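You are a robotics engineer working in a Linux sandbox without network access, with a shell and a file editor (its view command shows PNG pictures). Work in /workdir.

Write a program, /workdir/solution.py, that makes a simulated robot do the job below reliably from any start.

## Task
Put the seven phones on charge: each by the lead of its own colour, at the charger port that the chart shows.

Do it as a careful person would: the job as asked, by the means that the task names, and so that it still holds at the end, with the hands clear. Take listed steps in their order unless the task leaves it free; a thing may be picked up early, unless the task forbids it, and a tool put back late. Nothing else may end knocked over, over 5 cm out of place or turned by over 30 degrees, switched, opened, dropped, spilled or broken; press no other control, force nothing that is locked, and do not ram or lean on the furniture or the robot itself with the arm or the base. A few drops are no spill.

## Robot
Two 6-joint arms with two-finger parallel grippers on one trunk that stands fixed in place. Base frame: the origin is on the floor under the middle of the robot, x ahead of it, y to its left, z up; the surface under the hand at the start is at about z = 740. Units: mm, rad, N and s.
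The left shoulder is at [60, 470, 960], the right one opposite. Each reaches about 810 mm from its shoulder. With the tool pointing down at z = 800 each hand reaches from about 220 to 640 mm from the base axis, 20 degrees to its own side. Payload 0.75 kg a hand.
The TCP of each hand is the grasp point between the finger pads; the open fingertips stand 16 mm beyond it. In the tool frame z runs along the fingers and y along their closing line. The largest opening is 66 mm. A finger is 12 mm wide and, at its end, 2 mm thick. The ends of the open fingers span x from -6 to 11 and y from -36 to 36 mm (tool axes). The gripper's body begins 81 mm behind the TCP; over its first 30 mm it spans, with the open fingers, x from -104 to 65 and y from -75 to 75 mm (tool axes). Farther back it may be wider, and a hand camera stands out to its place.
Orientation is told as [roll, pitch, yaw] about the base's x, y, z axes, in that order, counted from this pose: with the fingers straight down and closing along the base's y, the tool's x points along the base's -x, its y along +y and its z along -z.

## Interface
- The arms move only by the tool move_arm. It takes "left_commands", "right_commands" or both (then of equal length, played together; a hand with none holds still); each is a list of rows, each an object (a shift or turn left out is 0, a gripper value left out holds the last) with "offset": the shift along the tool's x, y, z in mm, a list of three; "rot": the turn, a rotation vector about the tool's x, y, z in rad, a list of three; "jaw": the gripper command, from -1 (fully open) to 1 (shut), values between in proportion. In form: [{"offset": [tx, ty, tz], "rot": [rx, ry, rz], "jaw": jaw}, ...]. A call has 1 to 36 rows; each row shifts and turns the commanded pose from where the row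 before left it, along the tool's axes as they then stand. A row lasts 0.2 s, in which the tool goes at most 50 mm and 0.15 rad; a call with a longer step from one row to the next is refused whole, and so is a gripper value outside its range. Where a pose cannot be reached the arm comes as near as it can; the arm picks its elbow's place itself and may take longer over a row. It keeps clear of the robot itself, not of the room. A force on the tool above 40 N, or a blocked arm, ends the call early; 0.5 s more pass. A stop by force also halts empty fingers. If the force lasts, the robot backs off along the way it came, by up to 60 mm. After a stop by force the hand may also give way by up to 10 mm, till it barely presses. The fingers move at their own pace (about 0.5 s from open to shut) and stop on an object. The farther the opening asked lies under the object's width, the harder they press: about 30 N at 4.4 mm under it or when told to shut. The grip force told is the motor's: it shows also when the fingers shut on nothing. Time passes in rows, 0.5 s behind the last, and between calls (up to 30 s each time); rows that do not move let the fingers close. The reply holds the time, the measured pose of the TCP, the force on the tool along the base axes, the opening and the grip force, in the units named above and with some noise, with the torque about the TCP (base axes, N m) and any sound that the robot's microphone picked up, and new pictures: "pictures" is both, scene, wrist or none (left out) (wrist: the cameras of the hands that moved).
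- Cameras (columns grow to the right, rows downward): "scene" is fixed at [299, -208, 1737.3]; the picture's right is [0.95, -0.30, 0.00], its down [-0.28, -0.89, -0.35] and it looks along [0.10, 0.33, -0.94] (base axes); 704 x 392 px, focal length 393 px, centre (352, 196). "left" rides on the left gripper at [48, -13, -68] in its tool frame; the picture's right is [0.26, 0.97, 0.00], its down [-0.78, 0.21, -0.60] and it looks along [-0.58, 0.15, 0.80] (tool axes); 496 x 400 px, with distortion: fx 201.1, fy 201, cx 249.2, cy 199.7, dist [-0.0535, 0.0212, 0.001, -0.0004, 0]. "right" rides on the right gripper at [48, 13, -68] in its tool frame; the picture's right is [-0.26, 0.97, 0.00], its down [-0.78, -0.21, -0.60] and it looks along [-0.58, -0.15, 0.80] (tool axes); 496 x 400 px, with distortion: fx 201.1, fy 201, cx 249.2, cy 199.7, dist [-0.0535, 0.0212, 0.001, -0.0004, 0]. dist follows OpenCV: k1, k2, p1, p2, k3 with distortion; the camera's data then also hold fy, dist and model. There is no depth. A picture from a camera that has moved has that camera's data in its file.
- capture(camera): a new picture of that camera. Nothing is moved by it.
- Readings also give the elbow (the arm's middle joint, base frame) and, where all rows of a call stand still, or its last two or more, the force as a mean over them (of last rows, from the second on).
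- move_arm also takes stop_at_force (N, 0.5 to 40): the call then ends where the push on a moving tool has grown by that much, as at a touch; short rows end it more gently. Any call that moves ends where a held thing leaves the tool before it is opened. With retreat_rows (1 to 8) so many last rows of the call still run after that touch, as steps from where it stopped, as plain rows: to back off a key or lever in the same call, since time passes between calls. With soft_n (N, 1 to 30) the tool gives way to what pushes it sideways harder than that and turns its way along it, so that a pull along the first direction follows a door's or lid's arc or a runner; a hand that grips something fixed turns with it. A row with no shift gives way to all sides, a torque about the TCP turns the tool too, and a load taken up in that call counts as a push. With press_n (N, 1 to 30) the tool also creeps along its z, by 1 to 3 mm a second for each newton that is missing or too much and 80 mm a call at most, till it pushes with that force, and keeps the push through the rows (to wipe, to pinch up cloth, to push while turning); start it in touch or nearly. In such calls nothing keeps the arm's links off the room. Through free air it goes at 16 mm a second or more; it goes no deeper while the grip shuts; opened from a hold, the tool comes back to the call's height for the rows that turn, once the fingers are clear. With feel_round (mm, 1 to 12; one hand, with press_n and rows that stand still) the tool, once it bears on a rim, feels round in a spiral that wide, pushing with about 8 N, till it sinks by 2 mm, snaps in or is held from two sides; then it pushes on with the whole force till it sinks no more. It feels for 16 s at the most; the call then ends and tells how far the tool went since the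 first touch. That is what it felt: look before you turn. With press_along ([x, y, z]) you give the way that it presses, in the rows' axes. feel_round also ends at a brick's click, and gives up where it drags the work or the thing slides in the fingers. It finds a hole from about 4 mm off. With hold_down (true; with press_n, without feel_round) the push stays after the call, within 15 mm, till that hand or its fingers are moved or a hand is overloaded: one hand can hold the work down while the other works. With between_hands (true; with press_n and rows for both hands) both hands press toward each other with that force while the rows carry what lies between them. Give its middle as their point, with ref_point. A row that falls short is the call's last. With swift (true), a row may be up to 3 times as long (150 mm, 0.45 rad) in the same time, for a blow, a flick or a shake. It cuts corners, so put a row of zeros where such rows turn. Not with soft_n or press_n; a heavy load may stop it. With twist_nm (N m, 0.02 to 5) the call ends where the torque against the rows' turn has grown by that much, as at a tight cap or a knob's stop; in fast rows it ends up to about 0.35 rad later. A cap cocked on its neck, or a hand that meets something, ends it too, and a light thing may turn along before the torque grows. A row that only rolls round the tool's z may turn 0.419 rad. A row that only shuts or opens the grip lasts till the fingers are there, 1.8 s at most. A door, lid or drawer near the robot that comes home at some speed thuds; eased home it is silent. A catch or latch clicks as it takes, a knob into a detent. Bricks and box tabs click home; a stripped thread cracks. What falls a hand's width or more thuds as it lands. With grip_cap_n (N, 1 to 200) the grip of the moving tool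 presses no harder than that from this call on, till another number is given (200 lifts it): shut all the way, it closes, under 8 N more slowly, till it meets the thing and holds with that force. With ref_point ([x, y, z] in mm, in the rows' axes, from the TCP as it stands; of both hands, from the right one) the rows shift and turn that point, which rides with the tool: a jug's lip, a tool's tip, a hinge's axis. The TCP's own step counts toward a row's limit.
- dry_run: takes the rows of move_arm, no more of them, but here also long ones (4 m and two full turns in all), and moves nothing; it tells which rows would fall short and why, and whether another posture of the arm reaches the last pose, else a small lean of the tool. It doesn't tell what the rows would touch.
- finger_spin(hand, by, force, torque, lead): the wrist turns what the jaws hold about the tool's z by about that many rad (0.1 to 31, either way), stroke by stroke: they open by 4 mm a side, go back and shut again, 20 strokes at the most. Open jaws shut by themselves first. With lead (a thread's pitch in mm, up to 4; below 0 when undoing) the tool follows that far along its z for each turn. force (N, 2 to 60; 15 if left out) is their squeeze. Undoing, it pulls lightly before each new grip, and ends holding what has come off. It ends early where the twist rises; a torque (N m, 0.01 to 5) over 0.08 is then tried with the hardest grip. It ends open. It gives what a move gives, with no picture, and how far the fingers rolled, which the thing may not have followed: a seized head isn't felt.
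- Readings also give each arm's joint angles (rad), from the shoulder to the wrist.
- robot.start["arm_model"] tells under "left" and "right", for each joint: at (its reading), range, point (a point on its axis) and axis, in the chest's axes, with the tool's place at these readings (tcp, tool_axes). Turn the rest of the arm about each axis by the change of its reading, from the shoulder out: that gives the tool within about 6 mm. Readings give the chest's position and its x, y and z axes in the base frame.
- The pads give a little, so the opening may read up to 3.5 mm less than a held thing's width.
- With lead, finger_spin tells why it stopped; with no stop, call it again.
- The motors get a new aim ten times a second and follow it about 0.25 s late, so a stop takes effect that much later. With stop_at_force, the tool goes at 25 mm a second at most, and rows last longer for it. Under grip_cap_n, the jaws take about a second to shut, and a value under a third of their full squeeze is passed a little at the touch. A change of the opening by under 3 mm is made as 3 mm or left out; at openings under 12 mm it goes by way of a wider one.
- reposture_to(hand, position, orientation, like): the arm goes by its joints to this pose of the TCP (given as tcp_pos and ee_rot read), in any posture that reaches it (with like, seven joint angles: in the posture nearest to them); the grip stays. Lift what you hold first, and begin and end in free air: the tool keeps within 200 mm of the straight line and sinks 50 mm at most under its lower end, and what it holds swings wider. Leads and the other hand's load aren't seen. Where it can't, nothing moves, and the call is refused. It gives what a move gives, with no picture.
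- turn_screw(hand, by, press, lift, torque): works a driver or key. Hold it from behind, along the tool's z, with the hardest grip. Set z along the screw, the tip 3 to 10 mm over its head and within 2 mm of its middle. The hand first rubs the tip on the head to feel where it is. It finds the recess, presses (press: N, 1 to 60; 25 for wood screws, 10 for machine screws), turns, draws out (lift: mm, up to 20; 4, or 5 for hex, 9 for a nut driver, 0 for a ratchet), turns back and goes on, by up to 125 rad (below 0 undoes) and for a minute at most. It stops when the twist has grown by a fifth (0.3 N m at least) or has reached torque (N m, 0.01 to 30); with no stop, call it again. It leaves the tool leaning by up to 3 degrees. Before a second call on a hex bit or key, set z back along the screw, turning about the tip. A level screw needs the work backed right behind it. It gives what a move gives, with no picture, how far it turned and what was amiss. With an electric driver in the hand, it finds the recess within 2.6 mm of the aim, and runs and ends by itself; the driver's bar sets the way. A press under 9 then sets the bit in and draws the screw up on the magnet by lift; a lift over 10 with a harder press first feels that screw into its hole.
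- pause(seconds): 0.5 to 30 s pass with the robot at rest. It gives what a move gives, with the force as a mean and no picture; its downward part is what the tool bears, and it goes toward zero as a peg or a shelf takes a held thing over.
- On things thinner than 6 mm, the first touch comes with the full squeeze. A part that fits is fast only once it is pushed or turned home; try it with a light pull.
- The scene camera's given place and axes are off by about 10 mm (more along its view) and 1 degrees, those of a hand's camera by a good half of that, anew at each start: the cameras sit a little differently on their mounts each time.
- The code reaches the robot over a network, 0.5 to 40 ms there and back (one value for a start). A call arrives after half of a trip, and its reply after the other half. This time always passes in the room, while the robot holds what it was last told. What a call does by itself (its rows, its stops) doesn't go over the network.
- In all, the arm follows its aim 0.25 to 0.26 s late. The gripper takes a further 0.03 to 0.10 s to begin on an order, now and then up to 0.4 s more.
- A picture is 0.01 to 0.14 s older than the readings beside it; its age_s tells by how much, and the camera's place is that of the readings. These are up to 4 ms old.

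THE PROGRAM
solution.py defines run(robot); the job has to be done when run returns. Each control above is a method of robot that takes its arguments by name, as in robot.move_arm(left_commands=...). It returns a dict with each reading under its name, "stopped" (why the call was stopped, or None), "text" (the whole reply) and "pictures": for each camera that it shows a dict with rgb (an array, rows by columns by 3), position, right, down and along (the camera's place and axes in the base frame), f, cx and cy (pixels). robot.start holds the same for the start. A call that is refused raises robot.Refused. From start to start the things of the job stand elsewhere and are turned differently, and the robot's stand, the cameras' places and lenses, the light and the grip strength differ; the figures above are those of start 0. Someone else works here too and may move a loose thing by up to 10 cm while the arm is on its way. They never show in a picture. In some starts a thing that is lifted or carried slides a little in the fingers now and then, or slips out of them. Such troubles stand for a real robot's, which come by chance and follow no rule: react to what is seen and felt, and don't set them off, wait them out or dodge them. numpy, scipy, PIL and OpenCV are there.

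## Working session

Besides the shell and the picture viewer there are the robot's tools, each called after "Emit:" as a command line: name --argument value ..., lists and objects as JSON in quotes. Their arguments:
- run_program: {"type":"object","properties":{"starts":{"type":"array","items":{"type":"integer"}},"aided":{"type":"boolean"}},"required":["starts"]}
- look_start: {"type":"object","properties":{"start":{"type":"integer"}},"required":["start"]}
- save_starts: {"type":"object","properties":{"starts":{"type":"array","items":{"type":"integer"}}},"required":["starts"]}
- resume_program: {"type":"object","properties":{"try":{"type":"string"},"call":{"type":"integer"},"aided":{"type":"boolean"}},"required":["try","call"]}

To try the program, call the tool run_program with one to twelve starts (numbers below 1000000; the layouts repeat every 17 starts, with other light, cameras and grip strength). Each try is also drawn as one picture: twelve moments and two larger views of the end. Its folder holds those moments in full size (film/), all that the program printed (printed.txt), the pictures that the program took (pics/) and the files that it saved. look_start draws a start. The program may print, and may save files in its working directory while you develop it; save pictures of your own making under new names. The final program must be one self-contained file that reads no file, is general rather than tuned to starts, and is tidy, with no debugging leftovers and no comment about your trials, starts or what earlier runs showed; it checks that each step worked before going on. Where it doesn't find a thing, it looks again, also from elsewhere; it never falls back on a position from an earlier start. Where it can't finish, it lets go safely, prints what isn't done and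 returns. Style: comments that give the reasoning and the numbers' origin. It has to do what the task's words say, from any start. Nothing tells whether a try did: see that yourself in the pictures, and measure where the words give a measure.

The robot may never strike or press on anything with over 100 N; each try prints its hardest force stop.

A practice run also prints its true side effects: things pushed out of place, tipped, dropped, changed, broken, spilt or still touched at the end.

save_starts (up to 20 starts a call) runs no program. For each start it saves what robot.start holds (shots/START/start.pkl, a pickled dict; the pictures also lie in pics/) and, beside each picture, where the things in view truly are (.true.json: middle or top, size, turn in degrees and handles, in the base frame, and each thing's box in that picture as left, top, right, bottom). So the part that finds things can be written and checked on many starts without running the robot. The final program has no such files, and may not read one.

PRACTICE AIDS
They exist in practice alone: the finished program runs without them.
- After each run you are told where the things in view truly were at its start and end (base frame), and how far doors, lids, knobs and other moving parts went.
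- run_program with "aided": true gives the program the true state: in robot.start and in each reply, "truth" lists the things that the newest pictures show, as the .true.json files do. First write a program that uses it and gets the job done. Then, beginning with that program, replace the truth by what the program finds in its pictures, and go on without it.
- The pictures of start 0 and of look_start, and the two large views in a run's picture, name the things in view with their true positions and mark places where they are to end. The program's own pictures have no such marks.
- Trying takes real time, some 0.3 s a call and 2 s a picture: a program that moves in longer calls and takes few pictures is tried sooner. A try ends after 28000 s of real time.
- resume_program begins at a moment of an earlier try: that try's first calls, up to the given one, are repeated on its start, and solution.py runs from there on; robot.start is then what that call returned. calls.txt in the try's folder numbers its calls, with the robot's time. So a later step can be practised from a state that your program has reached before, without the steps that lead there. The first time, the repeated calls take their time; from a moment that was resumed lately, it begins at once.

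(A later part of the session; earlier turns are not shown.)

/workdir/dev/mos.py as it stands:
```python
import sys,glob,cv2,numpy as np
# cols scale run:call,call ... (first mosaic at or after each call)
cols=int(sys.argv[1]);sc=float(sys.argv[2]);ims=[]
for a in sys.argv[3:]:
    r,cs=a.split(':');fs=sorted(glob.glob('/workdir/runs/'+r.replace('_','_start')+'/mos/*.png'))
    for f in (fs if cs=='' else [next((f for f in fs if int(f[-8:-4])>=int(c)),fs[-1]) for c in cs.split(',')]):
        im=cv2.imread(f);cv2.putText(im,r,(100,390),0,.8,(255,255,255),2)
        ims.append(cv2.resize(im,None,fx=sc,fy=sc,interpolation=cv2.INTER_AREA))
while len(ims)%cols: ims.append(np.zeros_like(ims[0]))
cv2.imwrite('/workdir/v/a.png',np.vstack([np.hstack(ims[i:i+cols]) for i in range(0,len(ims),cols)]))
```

Emit:
run_program --starts '[111,117,114,106,104,132,110,124,120,108,125,113]' --aided true

```text
start 111: the program ran to its end; ended at 2974 s after 1425 calls; force stops 2, the hardest at 40 N; side effects: none; picture: runs/033_start111/film.png
truly, at the start (base frame, mm): red lead middle [283.0, 310.0, 742.0]; wide red plug middle [389.0, 282.0, 744.0], turned -117.0 degrees; narrow red plug middle [366.0, 242.0, 744.0], turned -117.0 degrees; white lead middle [397.0, 444.0, 742.0]; wide white plug middle [505.0, 420.0, 744.0], turned -114.0 degrees; narrow white plug middle [484.0, 379.0, 744.0], turned -114.0 degrees; green lead middle [298.0, 120.0, 743.0]; wide green plug middle [407.0, 99.0, 744.0], turned -113.0 degrees; narrow green plug middle [387.0, 58.0, 744.0], turned -113.0 degrees; yellow lead middle [340.0, 195.0, 742.0]; wide yellow plug middle [450.0, 206.0, 744.0], turned -97.0 degrees; narrow yellow plug middle [442.0, 160.0, 744.0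], turned -97.0 degrees; blue lead middle [382.0, -2.0, 742.0]; wide blue plug middle [483.0, -45.0, 744.0], turned -125.0 degrees; narrow blue plug middle [455.0, -81.0, 744.0], turned -125.0 degrees; purple lead middle [367.0, 114.0, 742.0]
truly, at the end (base frame, mm): red lead middle [448.0, 275.0, 762.0]; wide red plug middle [500.0, 182.0, 760.0], turned -91.0 degrees; narrow red plug middle [550.0, 341.0, 795.0], turned -87.0 degrees; white lead middle [441.0, 280.0, 764.0]; wide white plug middle [500.0, 228.0, 760.0], turned -91.0 degrees; narrow white plug middle [550.0, 258.0, 796.0], turned -90.0 degrees; green lead middle [431.0, 131.0, 769.0]; wide green plug middle [500.0, 44.0, 760.0], turned 90.0 degrees; narrow green plug middle [550.0, 174.0, 796.0], turned 89.0 degrees; yellow lead middle [430.0, 85.0, 762.0]; wide yellow plug middle [500.0, 136.0, 760.0], turned -90.0 degrees; narrow yellow plug middle [550.0, 90.0, 795.0], turned -90.0 degrees; blue lead middle [427.0, 27.0, 760.0]; wide blue plug middle [500.0, 90.0, 760.0], turned -89.0 degrees; narrow blue plug middle [550.0, 5.0, 795.0], turned -86.0 degrees; purple lead middle [312.0, -227.0, 753.0]
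The narrow purple plug: the right hand stopped short.
The narrow purple plug: the right hand stopped short.
The narrow purple plug: the right hand stopped short.
The narrow purple plug: the fingers shut on something else than the plug alone.
The narrow purple plug: the fingers shut on something else than the plug alone.
The wide purple plug: the plug is not to be seen.
The narrow purple plug: the plug cannot be made out between the fingers.
The narrow purple plug: the fingers are 6.9 mm apart, which is not the plug's width.
The narrow purple plug: the fingers are 6.9 mm apart, which is not the plug's width.
The narrow purple plug: the plug is not to be seen.
Not plugged in: the wide purple plug, the narrow purple plug.

start 117: the program ran to its end; ended at 1842 s after 945 calls; force stops 4, the hardest at 45 N; side effects: none; picture: runs/033_start117/film.png
truly, at the start (base frame, mm): red lead middle [384.0, 207.0, 742.0]; wide red plug middle [481.0, 257.0, 744.0], turned -75.0 degrees; narrow red plug middle [491.0, 212.0, 744.0], turned -75.0 degrees; white lead middle [397.0, 467.0, 742.0]; wide white plug middle [502.0, 434.0, 744.0], turned -120.0 degrees; narrow white plug middle [477.0, 395.0, 744.0], turned -120.0 degrees; green lead middle [384.0, 98.0, 744.0]; wide green plug middle [487.0, 132.0, 744.0], turned -85.0 degrees; narrow green plug middle [492.0, 87.0, 744.0], turned -86.0 degrees; yellow lead middle [301.0, 98.0, 744.0]; wide yellow plug middle [405.0, 138.0, 744.0], turned -83.0 degrees; narrow yellow plug middle [408.0, 91.0, 744.0], turned -79.0 degrees; blue lead middle [392.0, -180.0, 742.0]; wide blue plug middle [477.0, -134.0, 744.0], turned -54.0 degrees; narrow blue plug middle [503.0, -172.0, 744.0], turned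 -54.0 degrees; purple lead middle [364.0, 53.0, 743.0]
truly, at the end (base frame, mm): red lead middle [448.0, 274.0, 762.0]; wide red plug middle [500.0, 182.0, 760.0], turned -90.0 degrees; narrow red plug middle [550.0, 341.0, 795.0], turned -87.0 degrees; white lead middle [441.0, 281.0, 765.0]; wide white plug middle [500.0, 228.0, 760.0], turned -91.0 degrees; narrow white plug middle [550.0, 258.0, 796.0], turned -90.0 degrees; green lead middle [447.0, 128.0, 764.0]; wide green plug middle [500.0, 44.0, 760.0], turned -92.0 degrees; narrow green plug middle [550.0, 174.0, 795.0], turned -89.0 degrees; yellow lead middle [442.0, 91.0, 754.0]; wide yellow plug middle [500.0, 136.0, 760.0], turned -90.0 degrees; narrow yellow plug middle [550.0, 90.0, 796.0], turned -91.0 degrees; blue lead middle [426.0, 40.0, 763.0]; wide blue plug middle [500.0, 90.0, 760.0], turned -89.0 degrees; narrow blue plug middle [550.0, 7.0, 796.0], turned -92.0 degrees; purple lead middle [432.0, -93.0, 759.0]
The narrow white plug: stopped in row 5 (left hand): the force on the tool passed its limit at 45 N (the readings are from after the stop); the commanded pose is now the measured one.
The narrow white plug: the left hand stopped short.
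the fingers did not shut on the blue cord alone.
The wide orange plug: the fingers shut on something else than the plug alone.
All seven phones are on charge.

start 114: the program ran to its end; ended at 1499 s after 833 calls; force stops 5, the hardest at 40 N; side effects: none; picture: runs/033_start114/film.png
truly, at the start (base frame, mm): red lead middle [252.0, 260.0, 742.0]; wide red plug middle [359.0, 284.0, 744.0], turned -90.0 degrees; narrow red plug middle [357.0, 238.0, 744.0], turned -90.0 degrees; white lead middle [333.0, 421.0, 742.0]; wide white plug middle [443.0, 435.0, 744.0], turned -95.0 degrees; narrow white plug middle [436.0, 390.0, 744.0], turned -95.0 degrees; green lead middle [275.0, 135.0, 742.0]; wide green plug middle [380.0, 170.0, 744.0], turned -84.0 degrees; narrow green plug middle [383.0, 124.0, 744.0], turned -84.0 degrees; yellow lead middle [371.0, 187.0, 743.0]; wide yellow plug middle [474.0, 221.0, 744.0], turned -84.0 degrees; narrow yellow plug middle [477.0, 175.0, 744.0], turned -84.0 degrees; blue lead middle [298.0, -40.0, 743.0]; wide blue plug middle [408.0, -37.0, 745.0], turned -98.0 degrees; narrow blue plug middle [398.0, -80.0, 744.0], turned -101.0 degrees; purple lead middle [338.0, 11.0, 743.0]
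truly, at the end (base frame, mm): red lead middle [444.0, 326.0, 767.0]; wide red plug middle [500.0, 232.0, 760.0], turned -91.0 degrees; narrow red plug middle [550.0, 392.0, 796.0], turned -90.0 degrees; white lead middle [444.0, 332.0, 763.0]; wide white plug middle [500.0, 278.0, 760.0], turned -90.0 degrees; narrow white plug middle [550.0, 308.0, 795.0], turned -90.0 degrees; green lead middle [439.0, 177.0, 771.0]; wide green plug middle [500.0, 94.0, 760.0], turned -91.0 degrees; narrow green plug middle [550.0, 224.0, 796.0], turned -90.0 degrees; yellow lead middle [431.0, 148.0, 757.0]; wide yellow plug middle [500.0, 186.0, 760.0], turned -90.0 degrees; narrow yellow plug middle [550.0, 140.0, 795.0], turned -89.0 degrees; blue lead middle [432.0, 77.0, 759.0]; wide blue plug middle [498.0, 138.0, 760.0], turned -84.0 degrees; narrow blue plug middle [550.0, 56.0, 796.0], turned -91.0 degrees; purple lead middle [439.0, -55.0, 761.0]
The wide purple plug: the left hand stopped short.
While laying the plug down, stopped in row 4 (left hand): the arm was blocked (hand on something outside); the commanded pose is now the measured one.
The narrow orange plug: the fingers are too far forward for the plug to go home.
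All seven phones are on charge.

start 106: the program ran to its end; ended at 3028 s after 1480 calls; force stops 6, the hardest at 40 N; side effects: none; picture: runs/033_start106/film.png
truly, at the start (base frame, mm): red lead middle [314.0, 289.0, 744.0]; wide red plug middle [409.0, 346.0, 745.0], turned -72.0 degrees; narrow red plug middle [422.0, 297.0, 744.0], turned -71.0 degrees; white lead middle [276.0, 388.0, 742.0]; wide white plug middle [347.0, 472.0, 744.0], turned -53.0 degrees; narrow white plug middle [374.0, 434.0, 744.0], turned -53.0 degrees; green lead middle [391.0, 71.0, 743.0]; wide green plug middle [470.0, 147.0, 744.0], turned -59.0 degrees; narrow green plug middle [492.0, 107.0, 744.0], turned -59.0 degrees; yellow lead middle [368.0, 282.0, 742.0]; wide yellow plug middle [470.0, 241.0, 744.0], turned -123.0 degrees; narrow yellow plug middle [443.0, 204.0, 744.0], turned -124.0 degrees; blue lead middle [285.0, -118.0, 742.0]; wide blue plug middle [370.0, -48.0, 744.0], turned -62.0 degrees; narrow blue plug middle [389.0, -89.0, 744.0], turned -62.0 degrees; purple lead middle [362.0, 37.0, 743.0]
truly, at the end (base frame, mm): red lead middle [448.0, 325.0, 761.0]; wide red plug middle [500.0, 232.0, 760.0], turned -90.0 degrees; narrow red plug middle [550.0, 392.0, 795.0], turned -90.0 degrees; white lead middle [442.0, 331.0, 765.0]; wide white plug middle [500.0, 278.0, 760.0], turned -91.0 degrees; narrow white plug middle [550.0, 308.0, 796.0], turned -90.0 degrees; green lead middle [282.0, 271.0, 755.0]; wide green plug middle [361.0, 204.0, 749.0], turned 116.0 degrees; narrow green plug middle [378.0, 286.0, 749.0], turned 91.0 degrees; yellow lead middle [429.0, 136.0, 761.0]; wide yellow plug middle [500.0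, 186.0, 760.0], turned -90.0 degrees; narrow yellow plug middle [550.0, 140.0, 795.0], turned -90.0 degrees; blue lead middle [431.0, 77.0, 757.0]; wide blue plug middle [500.0, 140.0, 760.0], turned -90.0 degrees; narrow blue plug middle [550.0, 56.0, 795.0], turned -90.0 degrees; purple lead middle [442.0, 16.0, 777.0]
The narrow green plug: the fingers are 6.8 mm apart, which is not the plug's width.
The narrow green plug: the fingers are 7.0 mm apart, which is not the plug's width.
The narrow green plug: the fingers are 6.8 mm apart, which is not the plug's width.
The wide purple plug: the fingers did not shut on the purple cord alone.
The wide purple plug: the left hand cannot reach [ -47. -145.   28.].
The narrow green plug: the plug is not to be seen.
The wide green plug: the plug is not to be seen.
the fingers did not shut on the green cord alone.
the fingers did not shut on the green cord alone.
the fingers did not shut on the green cord alone.
The narrow green plug: the plug is not to be seen.
The narrow green plug: the plug is not to be seen.
The narrow green plug: the plug is not to be seen.
The wide green plug: the left hand cannot reach [-40. -51.  28.].
The wide green plug: the left hand cannot reach [-41. -51.  26.].
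The wide green plug: the fingers are 7.8 mm apart, which is not the plug's width.
Not plugged in: the wide green plug, the narrow green plug.

start 104: the program ran to its end; ended at 1497 s after 805 calls; force stops 4, the hardest at 40 N; side effects: none; picture: runs/033_start104/film.png
truly, at the start (base frame, mm): red lead middle [339.0, 298.0, 742.0]; wide red plug middle [449.0, 303.0, 744.0], turned -99.0 degrees; narrow red plug middle [440.0, 258.0, 744.0], turned -99.0 degrees; white lead middle [412.0, 377.0, 742.0]; wide white plug middle [485.0, 460.0, 744.0], turned -54.0 degrees; narrow white plug middle [511.0, 422.0, 744.0], turned -54.0 degrees; green lead middle [379.0, 160.0, 743.0]; wide green plug middle [488.0, 154.0, 744.0], turned -104.0 degrees; narrow green plug middle [475.0, 111.0, 744.0], turned -102.0 degrees; yellow lead middle [286.0, 169.0, 743.0]; wide yellow plug middle [395.0, 200.0, 744.0], turned -85.0 degrees; narrow yellow plug middle [390.0, 154.0, 744.0], turned -85.0 degrees; blue lead middle [305.0, -131.0, 742.0]; wide blue plug middle [401.0, -78.0, 744.0], turned -74.0 degrees; narrow blue plug middle [412.0, -123.0, 744.0], turned -74.0 degrees; purple lead middle [295.0, -28.0, 742.0]
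truly, at the end (base frame, mm): red lead middle [448.0, 275.0, 762.0]; wide red plug middle [500.0, 182.0, 760.0], turned -91.0 degrees; narrow red plug middle [550.0, 342.0, 796.0], turned -88.0 degrees; white lead middle [441.0, 281.0, 763.0]; wide white plug middle [500.0, 228.0, 759.0], turned -90.0 degrees; narrow white plug middle [550.0, 258.0, 795.0], turned -90.0 degrees; green lead middle [451.0, 124.0, 757.0]; wide green plug middle [500.0, 44.0, 760.0], turned -91.0 degrees; narrow green plug middle [550.0, 173.0, 795.0], turned -88.0 degrees; yellow lead middle [442.0, 87.0, 757.0]; wide yellow plug middle [500.0, 136.0, 760.0], turned -91.0 degrees; narrow yellow plug middle [550.0, 90.0, 795.0], turned -90.0 degrees; blue lead middle [428.0, 28.0, 759.0]; wide blue plug middle [500.0, 90.0, 760.0], turned -89.0 degrees; narrow blue plug middle [550.0, 6.0, 795.0], turned -91.0 degrees; purple lead middle [432.0, -95.0, 763.0]
All seven phones are on charge.

start 132: the program ran to its end; ended at 1440 s after 792 calls; force stops 2, the hardest at 40 N; side effects: none; picture: runs/033_start132/film.png
truly, at the start (base frame, mm): red lead middle [375.0, 221.0, 742.0]; wide red plug middle [468.0, 280.0, 744.0], turned -70.0 degrees; narrow red plug middle [482.0, 236.0, 744.0], turned -70.0 degrees; white lead middle [438.0, 304.0, 742.0]; wide white plug middle [530.0, 364.0, 744.0], turned -68.0 degrees; narrow white plug middle [545.0, 320.0, 744.0], turned -68.0 degrees; green lead middle [381.0, 18.0, 742.0]; wide green plug middle [481.0, 56.0, 744.0], turned -84.0 degrees; narrow green plug middle [492.0, 11.0, 744.0], turned -81.0 degrees; yellow lead middle [308.0, 117.0, 742.0]; wide yellow plug middle [391.0, 189.0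, 744.0], turned -61.0 degrees; narrow yellow plug middle [412.0, 148.0, 744.0], turned -61.0 degrees; blue lead middle [287.0, -60.0, 742.0]; wide blue plug middle [394.0, -69.0, 744.0], turned -107.0 degrees; narrow blue plug middle [383.0, -113.0, 744.0], turned -109.0 degrees; purple lead middle [285.0, 23.0, 744.0]
truly, at the end (base frame, mm): red lead middle [446.0, 274.0, 770.0]; wide red plug middle [500.0, 182.0, 760.0], turned -90.0 degrees; narrow red plug middle [550.0, 342.0, 796.0], turned -90.0 degrees; white lead middle [429.0, 233.0, 766.0]; wide white plug middle [500.0, 228.0, 760.0], turned -91.0 degrees; narrow white plug middle [550.0, 258.0, 795.0], turned 90.0 degrees; green lead middle [442.0, 128.0, 765.0]; wide green plug middle [500.0, 44.0, 760.0], turned -91.0 degrees; narrow green plug middle [550.0, 174.0, 795.0], turned -90.0 degrees; yellow lead middle [441.0, 93.0, 753.0]; wide yellow plug middle [500.0, 136.0, 760.0], turned -90.0 degrees; narrow yellow plug middle [550.0, 90.0, 795.0], turned -90.0 degrees; blue lead middle [428.0, 30.0, 760.0]; wide blue plug middle [500.0, 90.0, 760.0], turned -90.0 degrees; narrow blue plug middle [550.0, 6.0, 795.0], turned -91.0 degrees; purple lead middle [431.0, -92.0, 761.0]
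All seven phones are on charge.

start 110: the program ran to its end; ended at 1595 s after 843 calls; force stops 6, the hardest at 40 N; side effects: none; picture: runs/033_start110/film.png
truly, at the start (base frame, mm): red lead middle [250.0, 216.0, 742.0]; wide red plug middle [326.0, 295.0, 744.0], turned -56.0 degrees; narrow red plug middle [350.0, 256.0, 744.0], turned -56.0 degrees; white lead middle [345.0, 347.0, 742.0]; wide white plug middle [452.0, 372.0, 744.0], turned -89.0 degrees; narrow white plug middle [451.0, 326.0, 744.0], turned -89.0 degrees; green lead middle [278.0, 82.0, 742.0]; wide green plug middle [380.0, 123.0, 744.0], turned -80.0 degrees; narrow green plug middle [385.0, 78.0, 744.0], turned -80.0 degrees; yellow lead middle [356.0, 119.0, 743.0]; wide yellow plug middle [463.0, 148.0, 744.0], turned -88.0 degrees; narrow yellow plug middle [463.0, 102.0, 744.0], turned -88.0 degrees; blue lead middle [284.0, -134.0, 742.0]; wide blue plug middle [382.0, -85.0, 744.0], turned -76.0 degrees; narrow blue plug middle [391.0, -130.0, 744.0], turned -76.0 degrees; purple lead middle [288.0, -60.0, 742.0]
truly, at the end (base frame, mm): red lead middle [448.0, 274.0, 762.0]; wide red plug middle [500.0, 182.0, 760.0], turned -90.0 degrees; narrow red plug middle [550.0, 341.0, 795.0], turned -87.0 degrees; white lead middle [441.0, 280.0, 764.0]; wide white plug middle [500.0, 228.0, 760.0], turned -90.0 degrees; narrow white plug middle [550.0, 258.0, 796.0], turned -90.0 degrees; green lead middle [441.0, 128.0, 765.0]; wide green plug middle [500.0, 44.0, 760.0], turned -91.0 degrees; narrow green plug middle [550.0, 174.0, 795.0], turned -89.0 degrees; yellow lead middle [433.0, 94.0, 755.0]; wide yellow plug middle [500.0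, 135.0, 760.0], turned -87.0 degrees; narrow yellow plug middle [550.0, 90.0, 795.0], turned -90.0 degrees; blue lead middle [429.0, 22.0, 761.0]; wide blue plug middle [500.0, 90.0, 760.0], turned -90.0 degrees; narrow blue plug middle [550.0, 6.0, 795.0], turned -90.0 degrees; purple lead middle [432.0, -94.0, 761.0]
The wide blue plug: stopped in row 5 (left hand): the force on the tool passed its limit at 40 N (the readings are from after the stop); the commanded pose is now the measured one.
While laying the plug down, stopped in row 4 (left hand): the held thing left the tool; the commanded pose is now the measured one.
The wide blue plug: the plug is not where it was seen.
The wide blue plug: the fingers did not shut on the blue cord alone.
All seven phones are on charge.

start 124: the program ran to its end; ended at 1955 s after 989 calls; force stops 6, the hardest at 40 N; side effects: none; picture: runs/033_start124/film.png
truly, at the start (base frame, mm): red lead middle [407.0, 319.0, 744.0]; wide red plug middle [498.0, 376.0, 744.0], turned -103.0 degrees; narrow red plug middle [486.0, 332.0, 744.0], turned -103.0 degrees; white lead middle [320.0, 286.0, 742.0]; wide white plug middle [417.0, 340.0, 744.0], turned -73.0 degrees; narrow white plug middle [428.0, 295.0, 744.0], turned -73.0 degrees; green lead middle [277.0, 87.0, 742.0]; wide green plug middle [387.0, 96.0, 744.0], turned -97.0 degrees; narrow green plug middle [378.0, 51.0, 744.0], turned -97.0 degrees; yellow lead middle [279.0, 150.0, 742.0]; wide yellow plug middle [386.0, 176.0, 744.0], turned -88.0 degrees; narrow yellow plug middle [385.0, 130.0, 744.0], turned -88.0 degrees; blue lead middle [376.0, -104.0, 742.0]; wide blue plug middle [481.0, -71.0, 744.0], turned -85.0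 degrees; narrow blue plug middle [483.0, -118.0, 744.0], turned -85.0 degrees; purple lead middle [407.0, 50.0, 742.0]
truly, at the end (base frame, mm): red lead middle [453.0, 268.0, 770.0]; wide red plug middle [500.0, 182.0, 760.0], turned -90.0 degrees; narrow red plug middle [550.0, 342.0, 796.0], turned -90.0 degrees; white lead middle [437.0, 215.0, 760.0]; wide white plug middle [500.0, 228.0, 760.0], turned -91.0 degrees; narrow white plug middle [550.0, 258.0, 795.0], turned -90.0 degrees; green lead middle [441.0, 130.0, 764.0]; wide green plug middle [500.0, 44.0, 760.0], turned -92.0 degrees; narrow green plug middle [550.0, 174.0, 795.0], turned -90.0 degrees; yellow lead middle [427.0, 92.0, 762.0]; wide yellow plug middle [500.0, 136.0, 760.0], turned -91.0 degrees; narrow yellow plug middle [550.0, 90.0, 795.0], turned -88.0 degrees; blue lead middle [430.0, 23.0, 757.0]; wide blue plug middle [500.0, 90.0, 760.0], turned -90.0 degrees; narrow blue plug middle [550.0, 6.0, 795.0], turned -89.0 degrees; purple lead middle [442.0, -106.0, 766.0]
The narrow purple plug: the plug is not to be seen.
All seven phones are on charge.

start 120: the program ran to its end; ended at 1232 s after 686 calls; force stops 1, the hardest at 40 N; side effects: none; picture: runs/033_start120/film.png
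truly, at the start (base frame, mm): red lead middle [412.0, 334.0, 744.0]; wide red plug middle [520.0, 365.0, 744.0], turned -105.0 degrees; narrow red plug middle [506.0, 321.0, 744.0], turned -105.0 degrees; white lead middle [333.0, 344.0, 742.0]; wide white plug middle [427.0, 402.0, 744.0], turned -70.0 degrees; narrow white plug middle [440.0, 358.0, 744.0], turned -70.0 degrees; green lead middle [287.0, 57.0, 742.0]; wide green plug middle [388.0, 99.0, 744.0], turned -80.0 degrees; narrow green plug middle [395.0, 54.0, 744.0], turned -80.0 degrees; yellow lead middle [304.0, 218.0, 742.0]; wide yellow plug middle [412.0, 239.0, 744.0], turned -91.0 degrees; narrow yellow plug middle [409.0, 193.0, 744.0], turned -91.0 degrees; blue lead middle [276.0, -42.0, 742.0]; wide blue plug middle [379.0, -81.0, 744.0], turned -123.0 degrees; narrow blue plug middle [352.0, -118.0, 744.0], turned -123.0 degrees; purple lead middle [371.0, 59.0, 746.0]
truly, at the end (base frame, mm): red lead middle [452.0, 273.0, 762.0]; wide red plug middle [500.0, 182.0, 760.0], turned -91.0 degrees; narrow red plug middle [550.0, 342.0, 796.0], turned -89.0 degrees; white lead middle [443.0, 282.0, 764.0]; wide white plug middle [500.0, 228.0, 760.0], turned -91.0 degrees; narrow white plug middle [550.0, 258.0, 796.0], turned -90.0 degrees; green lead middle [448.0, 128.0, 759.0]; wide green plug middle [500.0, 44.0, 760.0], turned -91.0 degrees; narrow green plug middle [550.0, 173.0, 795.0], turned -88.0 degrees; yellow lead middle [429.0, 84.0, 762.0]; wide yellow plug middle [500.0, 136.0, 759.0], turned -90.0 degrees; narrow yellow plug middle [550.0, 90.0, 795.0], turned -89.0 degrees; blue lead middle [429.0, 28.0, 758.0]; wide blue plug middle [500.0, 90.0, 760.0], turned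 -90.0 degrees; narrow blue plug middle [550.0, 6.0, 795.0], turned -91.0 degrees; purple lead middle [433.0, -92.0, 764.0]
All seven phones are on charge.

start 108: the program ran to its end; ended at 1522 s after 800 calls; force stops 2, the hardest at 40 N; side effects: none; picture: runs/033_start108/film.png
truly, at the start (base frame, mm): red lead middle [377.0, 193.0, 743.0]; wide red plug middle [484.0, 220.0, 744.0], turned -88.0 degrees; narrow red plug middle [482.0, 174.0, 744.0], turned -88.0 degrees; white lead middle [364.0, 414.0, 742.0]; wide white plug middle [462.0, 466.0, 744.0], turned -74.0 degrees; narrow white plug middle [472.0, 421.0, 744.0], turned -74.0 degrees; green lead middle [326.0, 59.0, 742.0]; wide green plug middle [431.0, 93.0, 744.0], turned -84.0 degrees; narrow green plug middle [434.0, 47.0, 744.0], turned -84.0 degrees; yellow lead middle [302.0, 206.0, 743.0]; wide yellow plug middle [411.0, 198.0, 745.0], turned -107.0 degrees; narrow yellow plug middle [396.0, 151.0, 744.0], turned -112.0 degrees; blue lead middle [411.0, -187.0, 746.0]; wide blue plug middle [513.0, -150.0, 744.0], turned -82.0 degrees; narrow blue plug middle [517.0, -196.0, 744.0], turned -82.0 degrees; purple lead middle [320.0, -63.0, 742.0]
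truly, at the end (base frame, mm): red lead middle [449.0, 274.0, 761.0]; wide red plug middle [500.0, 182.0, 760.0], turned -91.0 degrees; narrow red plug middle [550.0, 342.0, 795.0], turned -88.0 degrees; white lead middle [441.0, 280.0, 764.0]; wide white plug middle [500.0, 228.0, 760.0], turned -90.0 degrees; narrow white plug middle [550.0, 258.0, 795.0], turned -91.0 degrees; green lead middle [443.0, 129.0, 760.0]; wide green plug middle [500.0, 44.0, 760.0], turned -91.0 degrees; narrow green plug middle [550.0, 173.0, 795.0], turned -88.0 degrees; yellow lead middle [430.0, 85.0, 764.0]; wide yellow plug middle [500.0, 136.0, 760.0], turned -90.0 degrees; narrow yellow plug middle [550.0, 90.0, 795.0], turned -90.0 degrees; blue lead middle [435.0, 26.0, 758.0]; wide blue plug middle [500.0, 90.0, 760.0], turned -91.0 degrees; narrow blue plug middle [550.0, 6.0, 796.0], turned -90.0 degrees; purple lead middle [474.0, -10.0, 761.0]
All seven phones are on charge.

start 125: the program ran to its end; ended at 1499 s after 781 calls; force stops 4, the hardest at 40 N; side effects: none; picture: runs/033_start125/film.png
truly, at the start (base frame, mm): red lead middle [377.0, 193.0, 743.0]; wide red plug middle [484.0, 220.0, 744.0], turned -88.0 degrees; narrow red plug middle [482.0, 174.0, 744.0], turned -88.0 degrees; white lead middle [364.0, 414.0, 742.0]; wide white plug middle [462.0, 466.0, 744.0], turned -74.0 degrees; narrow white plug middle [472.0, 421.0, 744.0], turned -74.0 degrees; green lead middle [326.0, 59.0, 742.0]; wide green plug middle [431.0, 93.0, 744.0], turned -84.0 degrees; narrow green plug middle [434.0, 47.0, 744.0], turned -84.0 degrees; yellow lead middle [302.0, 206.0, 743.0]; wide yellow plug middle [411.0, 198.0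, 745.0], turned -107.0 degrees; narrow yellow plug middle [396.0, 151.0, 744.0], turned -112.0 degrees; blue lead middle [411.0, -187.0, 746.0]; wide blue plug middle [513.0, -150.0, 744.0], turned -82.0 degrees; narrow blue plug middle [517.0, -196.0, 744.0], turned -82.0 degrees; purple lead middle [320.0, -63.0, 742.0]
truly, at the end (base frame, mm): red lead middle [455.0, 285.0, 764.0]; wide red plug middle [500.0, 182.0, 760.0], turned -91.0 degrees; narrow red plug middle [550.0, 342.0, 795.0], turned -90.0 degrees; white lead middle [442.0, 282.0, 768.0]; wide white plug middle [500.0, 228.0, 760.0], turned -90.0 degrees; narrow white plug middle [550.0, 258.0, 796.0], turned -90.0 degrees; green lead middle [443.0, 130.0, 760.0]; wide green plug middle [500.0, 44.0, 760.0], turned -92.0 degrees; narrow green plug middle [550.0, 174.0, 795.0], turned -90.0 degrees; yellow lead middle [435.0, 77.0, 764.0]; wide yellow plug middle [500.0, 136.0, 760.0], turned -90.0 degrees; narrow yellow plug middle [550.0, 90.0, 795.0], turned -90.0 degrees; blue lead middle [428.0, 28.0, 757.0]; wide blue plug middle [500.0, 90.0, 760.0], turned -91.0 degrees; narrow blue plug middle [550.0, 6.0, 795.0], turned -92.0 degrees; purple lead middle [431.0, -92.0, 761.0]
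the fingers did not shut on the yellow cord alone.
The narrow white plug: the fingers are 6.6 mm apart, which is not the plug's width.
All seven phones are on charge.

start 113: the program ran to its end; ended at 1292 s after 715 calls; force stops 2, the hardest at 40 N; side effects: none; picture: runs/033_start113/film.png
truly, at the start (base frame, mm): red lead middle [245.0, 255.0, 742.0]; wide red plug middle [320.0, 335.0, 744.0], turned -56.0 degrees; narrow red plug middle [345.0, 295.0, 744.0], turned -56.0 degrees; white lead middle [344.0, 435.0, 742.0]; wide white plug middle [423.0, 512.0, 744.0], turned -58.0 degrees; narrow white plug middle [446.0, 472.0, 744.0], turned -58.0 degrees; green lead middle [325.0, 171.0, 742.0]; wide green plug middle [436.0, 166.0, 744.0], turned -105.0 degrees; narrow green plug middle [422.0, 122.0, 744.0], turned -105.0 degrees; yellow lead middle [367.0, 298.0, 744.0]; wide yellow plug middle [461.0, 263.0, 744.0], turned -123.0 degrees; narrow yellow plug middle [433.0, 226.0, 744.0], turned -123.0 degrees; blue lead middle [352.0, -109.0, 742.0]; wide blue plug middle [433.0, -35.0, 744.0], turned -60.0 degrees; narrow blue plug middle [454.0, -76.0, 744.0], turned -60.0 degrees; purple lead middle [358.0, 58.0, 742.0]
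truly, at the end (base frame, mm): red lead middle [448.0, 325.0, 762.0]; wide red plug middle [500.0, 232.0, 760.0], turned -90.0 degrees; narrow red plug middle [550.0, 392.0, 796.0], turned -89.0 degrees; white lead middle [441.0, 330.0, 764.0]; wide white plug middle [500.0, 278.0, 760.0], turned -90.0 degrees; narrow white plug middle [550.0, 308.0, 796.0], turned -90.0 degrees; green lead middle [452.0, 179.0, 757.0]; wide green plug middle [500.0, 94.0, 760.0], turned -91.0 degrees; narrow green plug middle [550.0, 224.0, 796.0], turned -90.0 degrees; yellow lead middle [433.0, 151.0, 761.0]; wide yellow plug middle [500.0, 186.0, 760.0], turned -89.0 degrees; narrow yellow plug middle [550.0, 140.0, 795.0], turned -90.0 degrees; blue lead middle [429.0, 80.0, 758.0]; wide blue plug middle [500.0, 140.0, 760.0], turned -90.0 degrees; narrow blue plug middle [550.0, 56.0, 796.0], turned -91.0 degrees; narrow purple plug middle [550.0, -28.0, 795.0], turned -89.0 degrees
All seven phones are on charge.
```

```bash
cd /workdir; for s in 111; do echo "== $s"; grep -E '===== (survey|relay|room)|^#[0-9]+ order|TROUBLE|UNSEAT|MISSED|BUG|beneath| relay | laying ' runs/033_start$s/notes.txt | cut -c1-170; done; python dev/mos.py 3 0.62 033_111:
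```

```text
== 111
#20 ===== survey 4.69
#32 beneath (purple green) pinned purplen purplew
#32 order purple green blue yellow red white orange 10.98 [('pg', 5.0), ('pb', 3.4), ('gy', 1.7)]
#32 ===== relay purple x
#33   relay purple -1.86 [-211.53   28.19    2.  ] -73.99 4 left
#33   laying left 260 [-235.   60.    0.] -90.00 1.97
#50 ===== survey 20.19
#75 beneath (blue green) (green purple) pinned greenn greenw bluew
#75 order purple green blue yellow red white orange 6.29 [('pb', 4.0), ('gy', 1.7)]
#75 ===== room blue narrow
#93 ===== room purple narrow
#123 TROUBLE the right hand stopped short
#138 TROUBLE the right hand stopped short
#153 TROUBLE the right hand stopped short
#154 ===== survey 43.49
#168 beneath (green purple) pinned greenn greenw
#168 order green blue yellow red white orange 6.19 [('gb', 3.9), ('gy', 1.7)]
#168 ===== relay green x
#169   relay green 15.77 [-256.01   -5.43    2.  ] -18.52 18 left
#169   laying left 330 [-265.  180.    0.] -45.00 1.80
#186 ===== survey 57.94
#200 beneath (blue purple) (red green) (purple green) pinned bluen purplen redn
#200 order blue yellow green red white orange 2.29 [('yg', 1.7)]
#200 ===== relay blue x
#201   relay blue -2.57 [-194.04  -36.41    2.  ] 27.11 4 left
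#201   laying left 260 [-265.  -20.    0.] -0.00 0.95
#218 ===== survey 75.00
#234 beneath (purple blue) (red green) (purple green) pinned purplen purplew redn
#234 order orange blue yellow green red white 3.72 [('bg', 2.0), ('yg', 1.4)]
#305 ===== survey 95.43
#321 beneath (purple blue) (red green) (purple green) pinned purplen purplew redn
#321 order blue yellow green red white 3.74 [('bg', 2.0), ('yg', 1.4)]
#404   MISSED
#426 ===== survey 115.10
#440 beneath (purple blue) (red green) (purple green) pinned purplen purplew redn
#440 order yellow green red white 1.34 [('yg', 1.0)]
#508 ===== survey 132.39
#521 beneath (purple blue) (red green) (purple yellow) (purple green) pinned purplen purplew redn
#521 order green red white 0.30 []
#589 ===== survey 148.47
#601 beneath (purple blue) (purple yellow) (purple green) pinned purplen purplew
#601 order red white 0.00 []
#678 ===== survey 161.44
#690 beneath (purple blue) (purple yellow) (purple green) pinned purplen purplew
#690 order white 0 []
#762 ===== survey 173.61
#773 beneath (purple blue) (purple yellow) (purple green) pinned purplen purplew
#773 order purple 0 []
#773 ===== relay purple x
#774   relay purple 23.16 [-73.35  67.79   2.  ] -56.03 2 left
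#774   laying left 250 [-235.   60.    0.] -90.00 1.66
#791 ===== survey 183.03
#794 UNSEAT green narrow
#808 beneath pinned
#808 order green 0 []
#845 ===== survey 192.87
#854 beneath pinned
#854 order purple 0 []
#854 ===== room purple wide
#899 TROUBLE the fingers shut on something else than the plug alone
#925 TROUBLE the fingers shut on something else than the plug alone
#992 TROUBLE the plug is not to be seen
#992 ===== survey 217.64
#1001 beneath pinned
#1001 order purple 0 []
#1001 ===== relay purple out
#1001   laying right 330 [-235. -400.    0.] 90.00 1.68
#1027 ===== survey 221.78
#1037 beneath pinned
#1037 order purple 0 []
#1037 ===== relay purple x
#1039   relay purple -3.85 [-242.22 -362.18    2.  ] -68.00 0 right
#1039   laying right 240 [-265. -340.    0.] -0.00 1.25
#1056 ===== survey 229.88
#1079 beneath pinned
#1079 order purple 0 []
#1132 TROUBLE the plug cannot be made out between the fingers
#1160 TROUBLE the fingers are 6.9 mm apart, which is not the plug's width
#1188 TROUBLE the fingers are 6.9 mm apart, which is not the plug's width
#1195 ===== survey 255.07
#1205 beneath pinned
#1205 order purple 0 []
#1205 ===== relay purple out
#1205   laying right 330 [-235. -400.    0.] 90.00 1.68
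#1230 ===== survey 260.24
#1253 beneath pinned
#1253 order purple 0 []
#1253 ===== relay purple x
#1254   relay purple -3.99 [-182.44 -202.21    2.  ] -33.39 0 right
#1254   laying right 240 [-265. -340.    0.] -0.00 1.25
#1271 ===== survey 270.49
#1281 beneath pinned
#1281 order purple 0 []
#1353 TROUBLE the plug is not to be seen
#1353 ===== survey 287.43
#1362 beneath pinned
#1362 order purple 0 []
#1362 ===== relay purple out
#1362   laying right 330 [-235. -400.    0.] 90.00 1.68
#1386 ===== survey 292.83
#1396 beneath pinned
#1396 order purple 0 []
#1396 ===== relay purple x
#1397   relay purple -4.00 [-176.31 -206.65    2.  ] -39.60 0 right
#1397   laying right 240 [-265. -340.    0.] -0.00 1.25
#1414 ===== survey 299.63
#1424 beneath pinned
```

View /workdir/v/a.png

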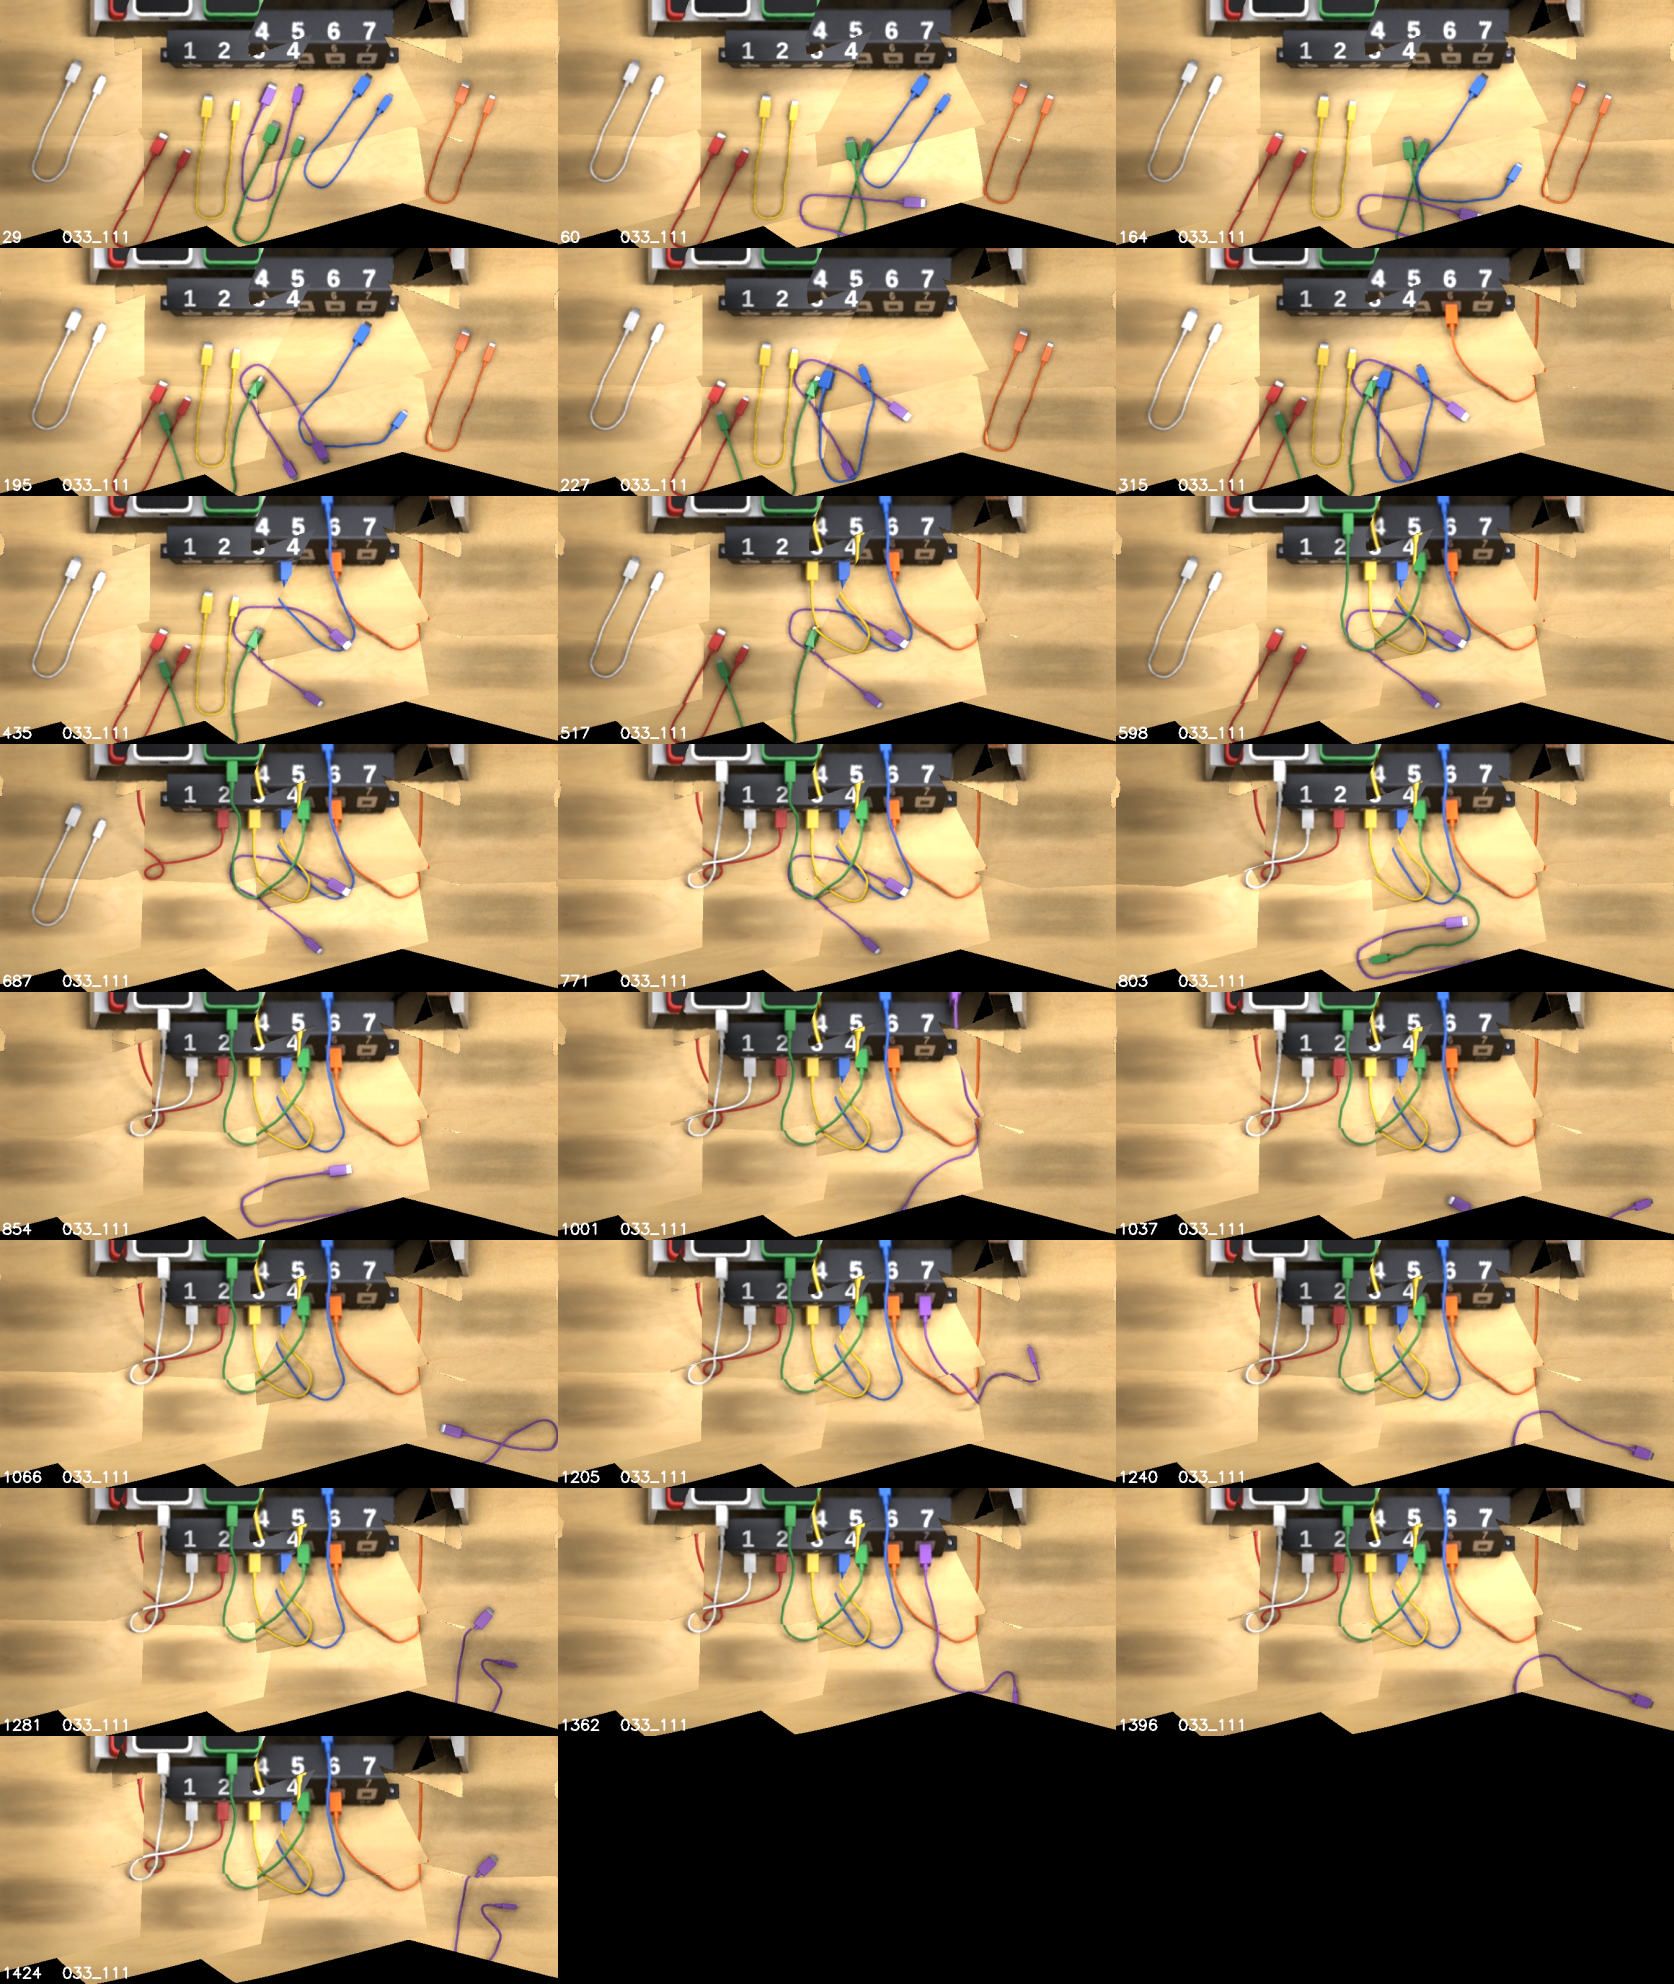

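```bash
cd /workdir && for s in 106; do echo "== $s"; grep -E '===== (relay|room)|^#[0-9]+ order|TROUBLE|UNSEAT|MISSED|BUG|beneath .*\(| relay | laying ' runs/033_start$s/notes.txt | cut -c1-150; done; python dev/mos.py 4 0.5 033_106:
```

```text
== 106
#33 beneath (green purple) (yellow red) (purple green) pinned yelloww yellown greenn purplew
#33 order red yellow white purple green blue orange 15.36 [('ry', 3.8), ('yg', 4.0), ('pg', 4.0), ('pb', 3.0)]
#119 beneath (green purple) (purple green) pinned purplew greenn
#119 order purple green blue yellow white orange 9.96 [('pg', 4.0), ('pb', 3.0), ('gy', 2.7)]
#119 ===== relay purple x
#120   relay purple -4.00 [-207.54 -123.68    2.  ] -25.91 0 right
#120   laying right 240 [-265. -180.    0.] -0.00 1.03
#154 beneath (purple green) pinned
#154 order green blue yellow white purple orange 6.93 [('gy', 2.6), ('bp', 4.0)]
#154 ===== room yellow wide
#171 ===== room yellow narrow
#188 ===== room green narrow
#310   MISSED
#311 TROUBLE the fingers are 6.8 mm apart, which is not the plug's width
#327 TROUBLE the fingers are 7.0 mm apart, which is not the plug's width
#343 TROUBLE the fingers are 6.8 mm apart, which is not the plug's width
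#364 beneath (purple green) pinned purplew
#364 order purple blue yellow white orange 5.30 [('pb', 5.0)]
#364 ===== relay purple x
#365   relay purple -4.00 [-265.89  -97.49    2.  ] 34.66 0 left
#365   laying left 240 [-265.  -80.    0.] -0.00 0.80
#393 order purple blue yellow white orange 2.49 [('pb', 2.2)]
#393 ===== room blue narrow
#458 TROUBLE the fingers did not shut on the purple cord alone
#490 TROUBLE the left hand cannot reach [ -47. -145.   28.]
#562   MISSED
#595 order blue yellow white orange 0.30 []
#678 order yellow white orange 0.00 []
#758 order white orange 0.00 []
#829   MISSED
#857 order orange 0 []
#957 order green 0 []
#957 ===== relay green out
#957   laying left 330 [-235.  280.    0.] -90.00 1.63
#1005 TROUBLE the plug is not to be seen
#1017 TROUBLE the plug is not to be seen
#1017 order green 0 []
#1017 ===== relay green x
#1018   relay green -3.98 [-232.96   70.02    2.  ] 8.00 0 left
#1018   laying left 240 [-235.  240.    0.] -75.00 1.55
#1026 TROUBLE the fingers did not shut on the green cord alone
#1038 order green 0 []
#1038 ===== relay green x
#1040   relay green -3.70 [-225.14   73.93    2.  ] 16.00 0 left
#1040   laying left 240 [-250.  220.    0.] -60.00 1.42
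#1048 TROUBLE the fingers did not shut on the green cord alone
#1060 order green 0 []
#1060 ===== relay green x
#1062   relay green -1.94 [-225.11   79.61    2.  ] 19.91 1 left
#1062   laying left 245 [-250.  220.    0.] -75.00 1.45
#1070 TROUBLE the fingers did not shut on the green cord alone
#1082 order green 0 []
#1095 TROUBLE the plug is not to be seen
#1104 order green 0 []
#1104 ===== relay green x
#1106   relay green -3.95 [-243.62   68.67    2.  ] 20.00 0 left
#1106   laying left 240 [-235.  240.    0.] -75.00 1.55
#1133 order green 0 []
#1180 TROUBLE the plug is not to be seen
#1189 order green 0 []
#1189 ===== relay green out
#1189   laying left 330 [-235.  280.    0.] -90.00 1.59
#1227 order green 0 []
#1227 ===== relay green x
#1229   relay green -3.57 [-229.61  257.02    2.  ] -37.88 1 left
#1229   laying left 245 [-250.  220.    0.] -75.00 1.51
#1257 order green 0 []
#1306 TROUBLE the plug is not to be seen
#1315 order green 0 []
#1315 ===== relay green out
#1315   laying left 330 [-235.  280.    0.] -90.00 1.59
#1365 order green 0 []
#1365 ===== relay green x
#1367   relay green -3.98 [-137.68  143.83    2.  ] -82.00 0 left
#1367   laying left 240 [-250.  220.    0.] -60.00 1.42
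#1393 order green 0 []
#1406 TROUBLE the left hand cannot reach [-40. -51.  28.]
#1446   MISSED
#1447 TROUBLE the left hand cannot reach [-41. -51.  26.]
#1463 TROUBLE the fingers are 7.8 mm apart, which is not the plug's width
```

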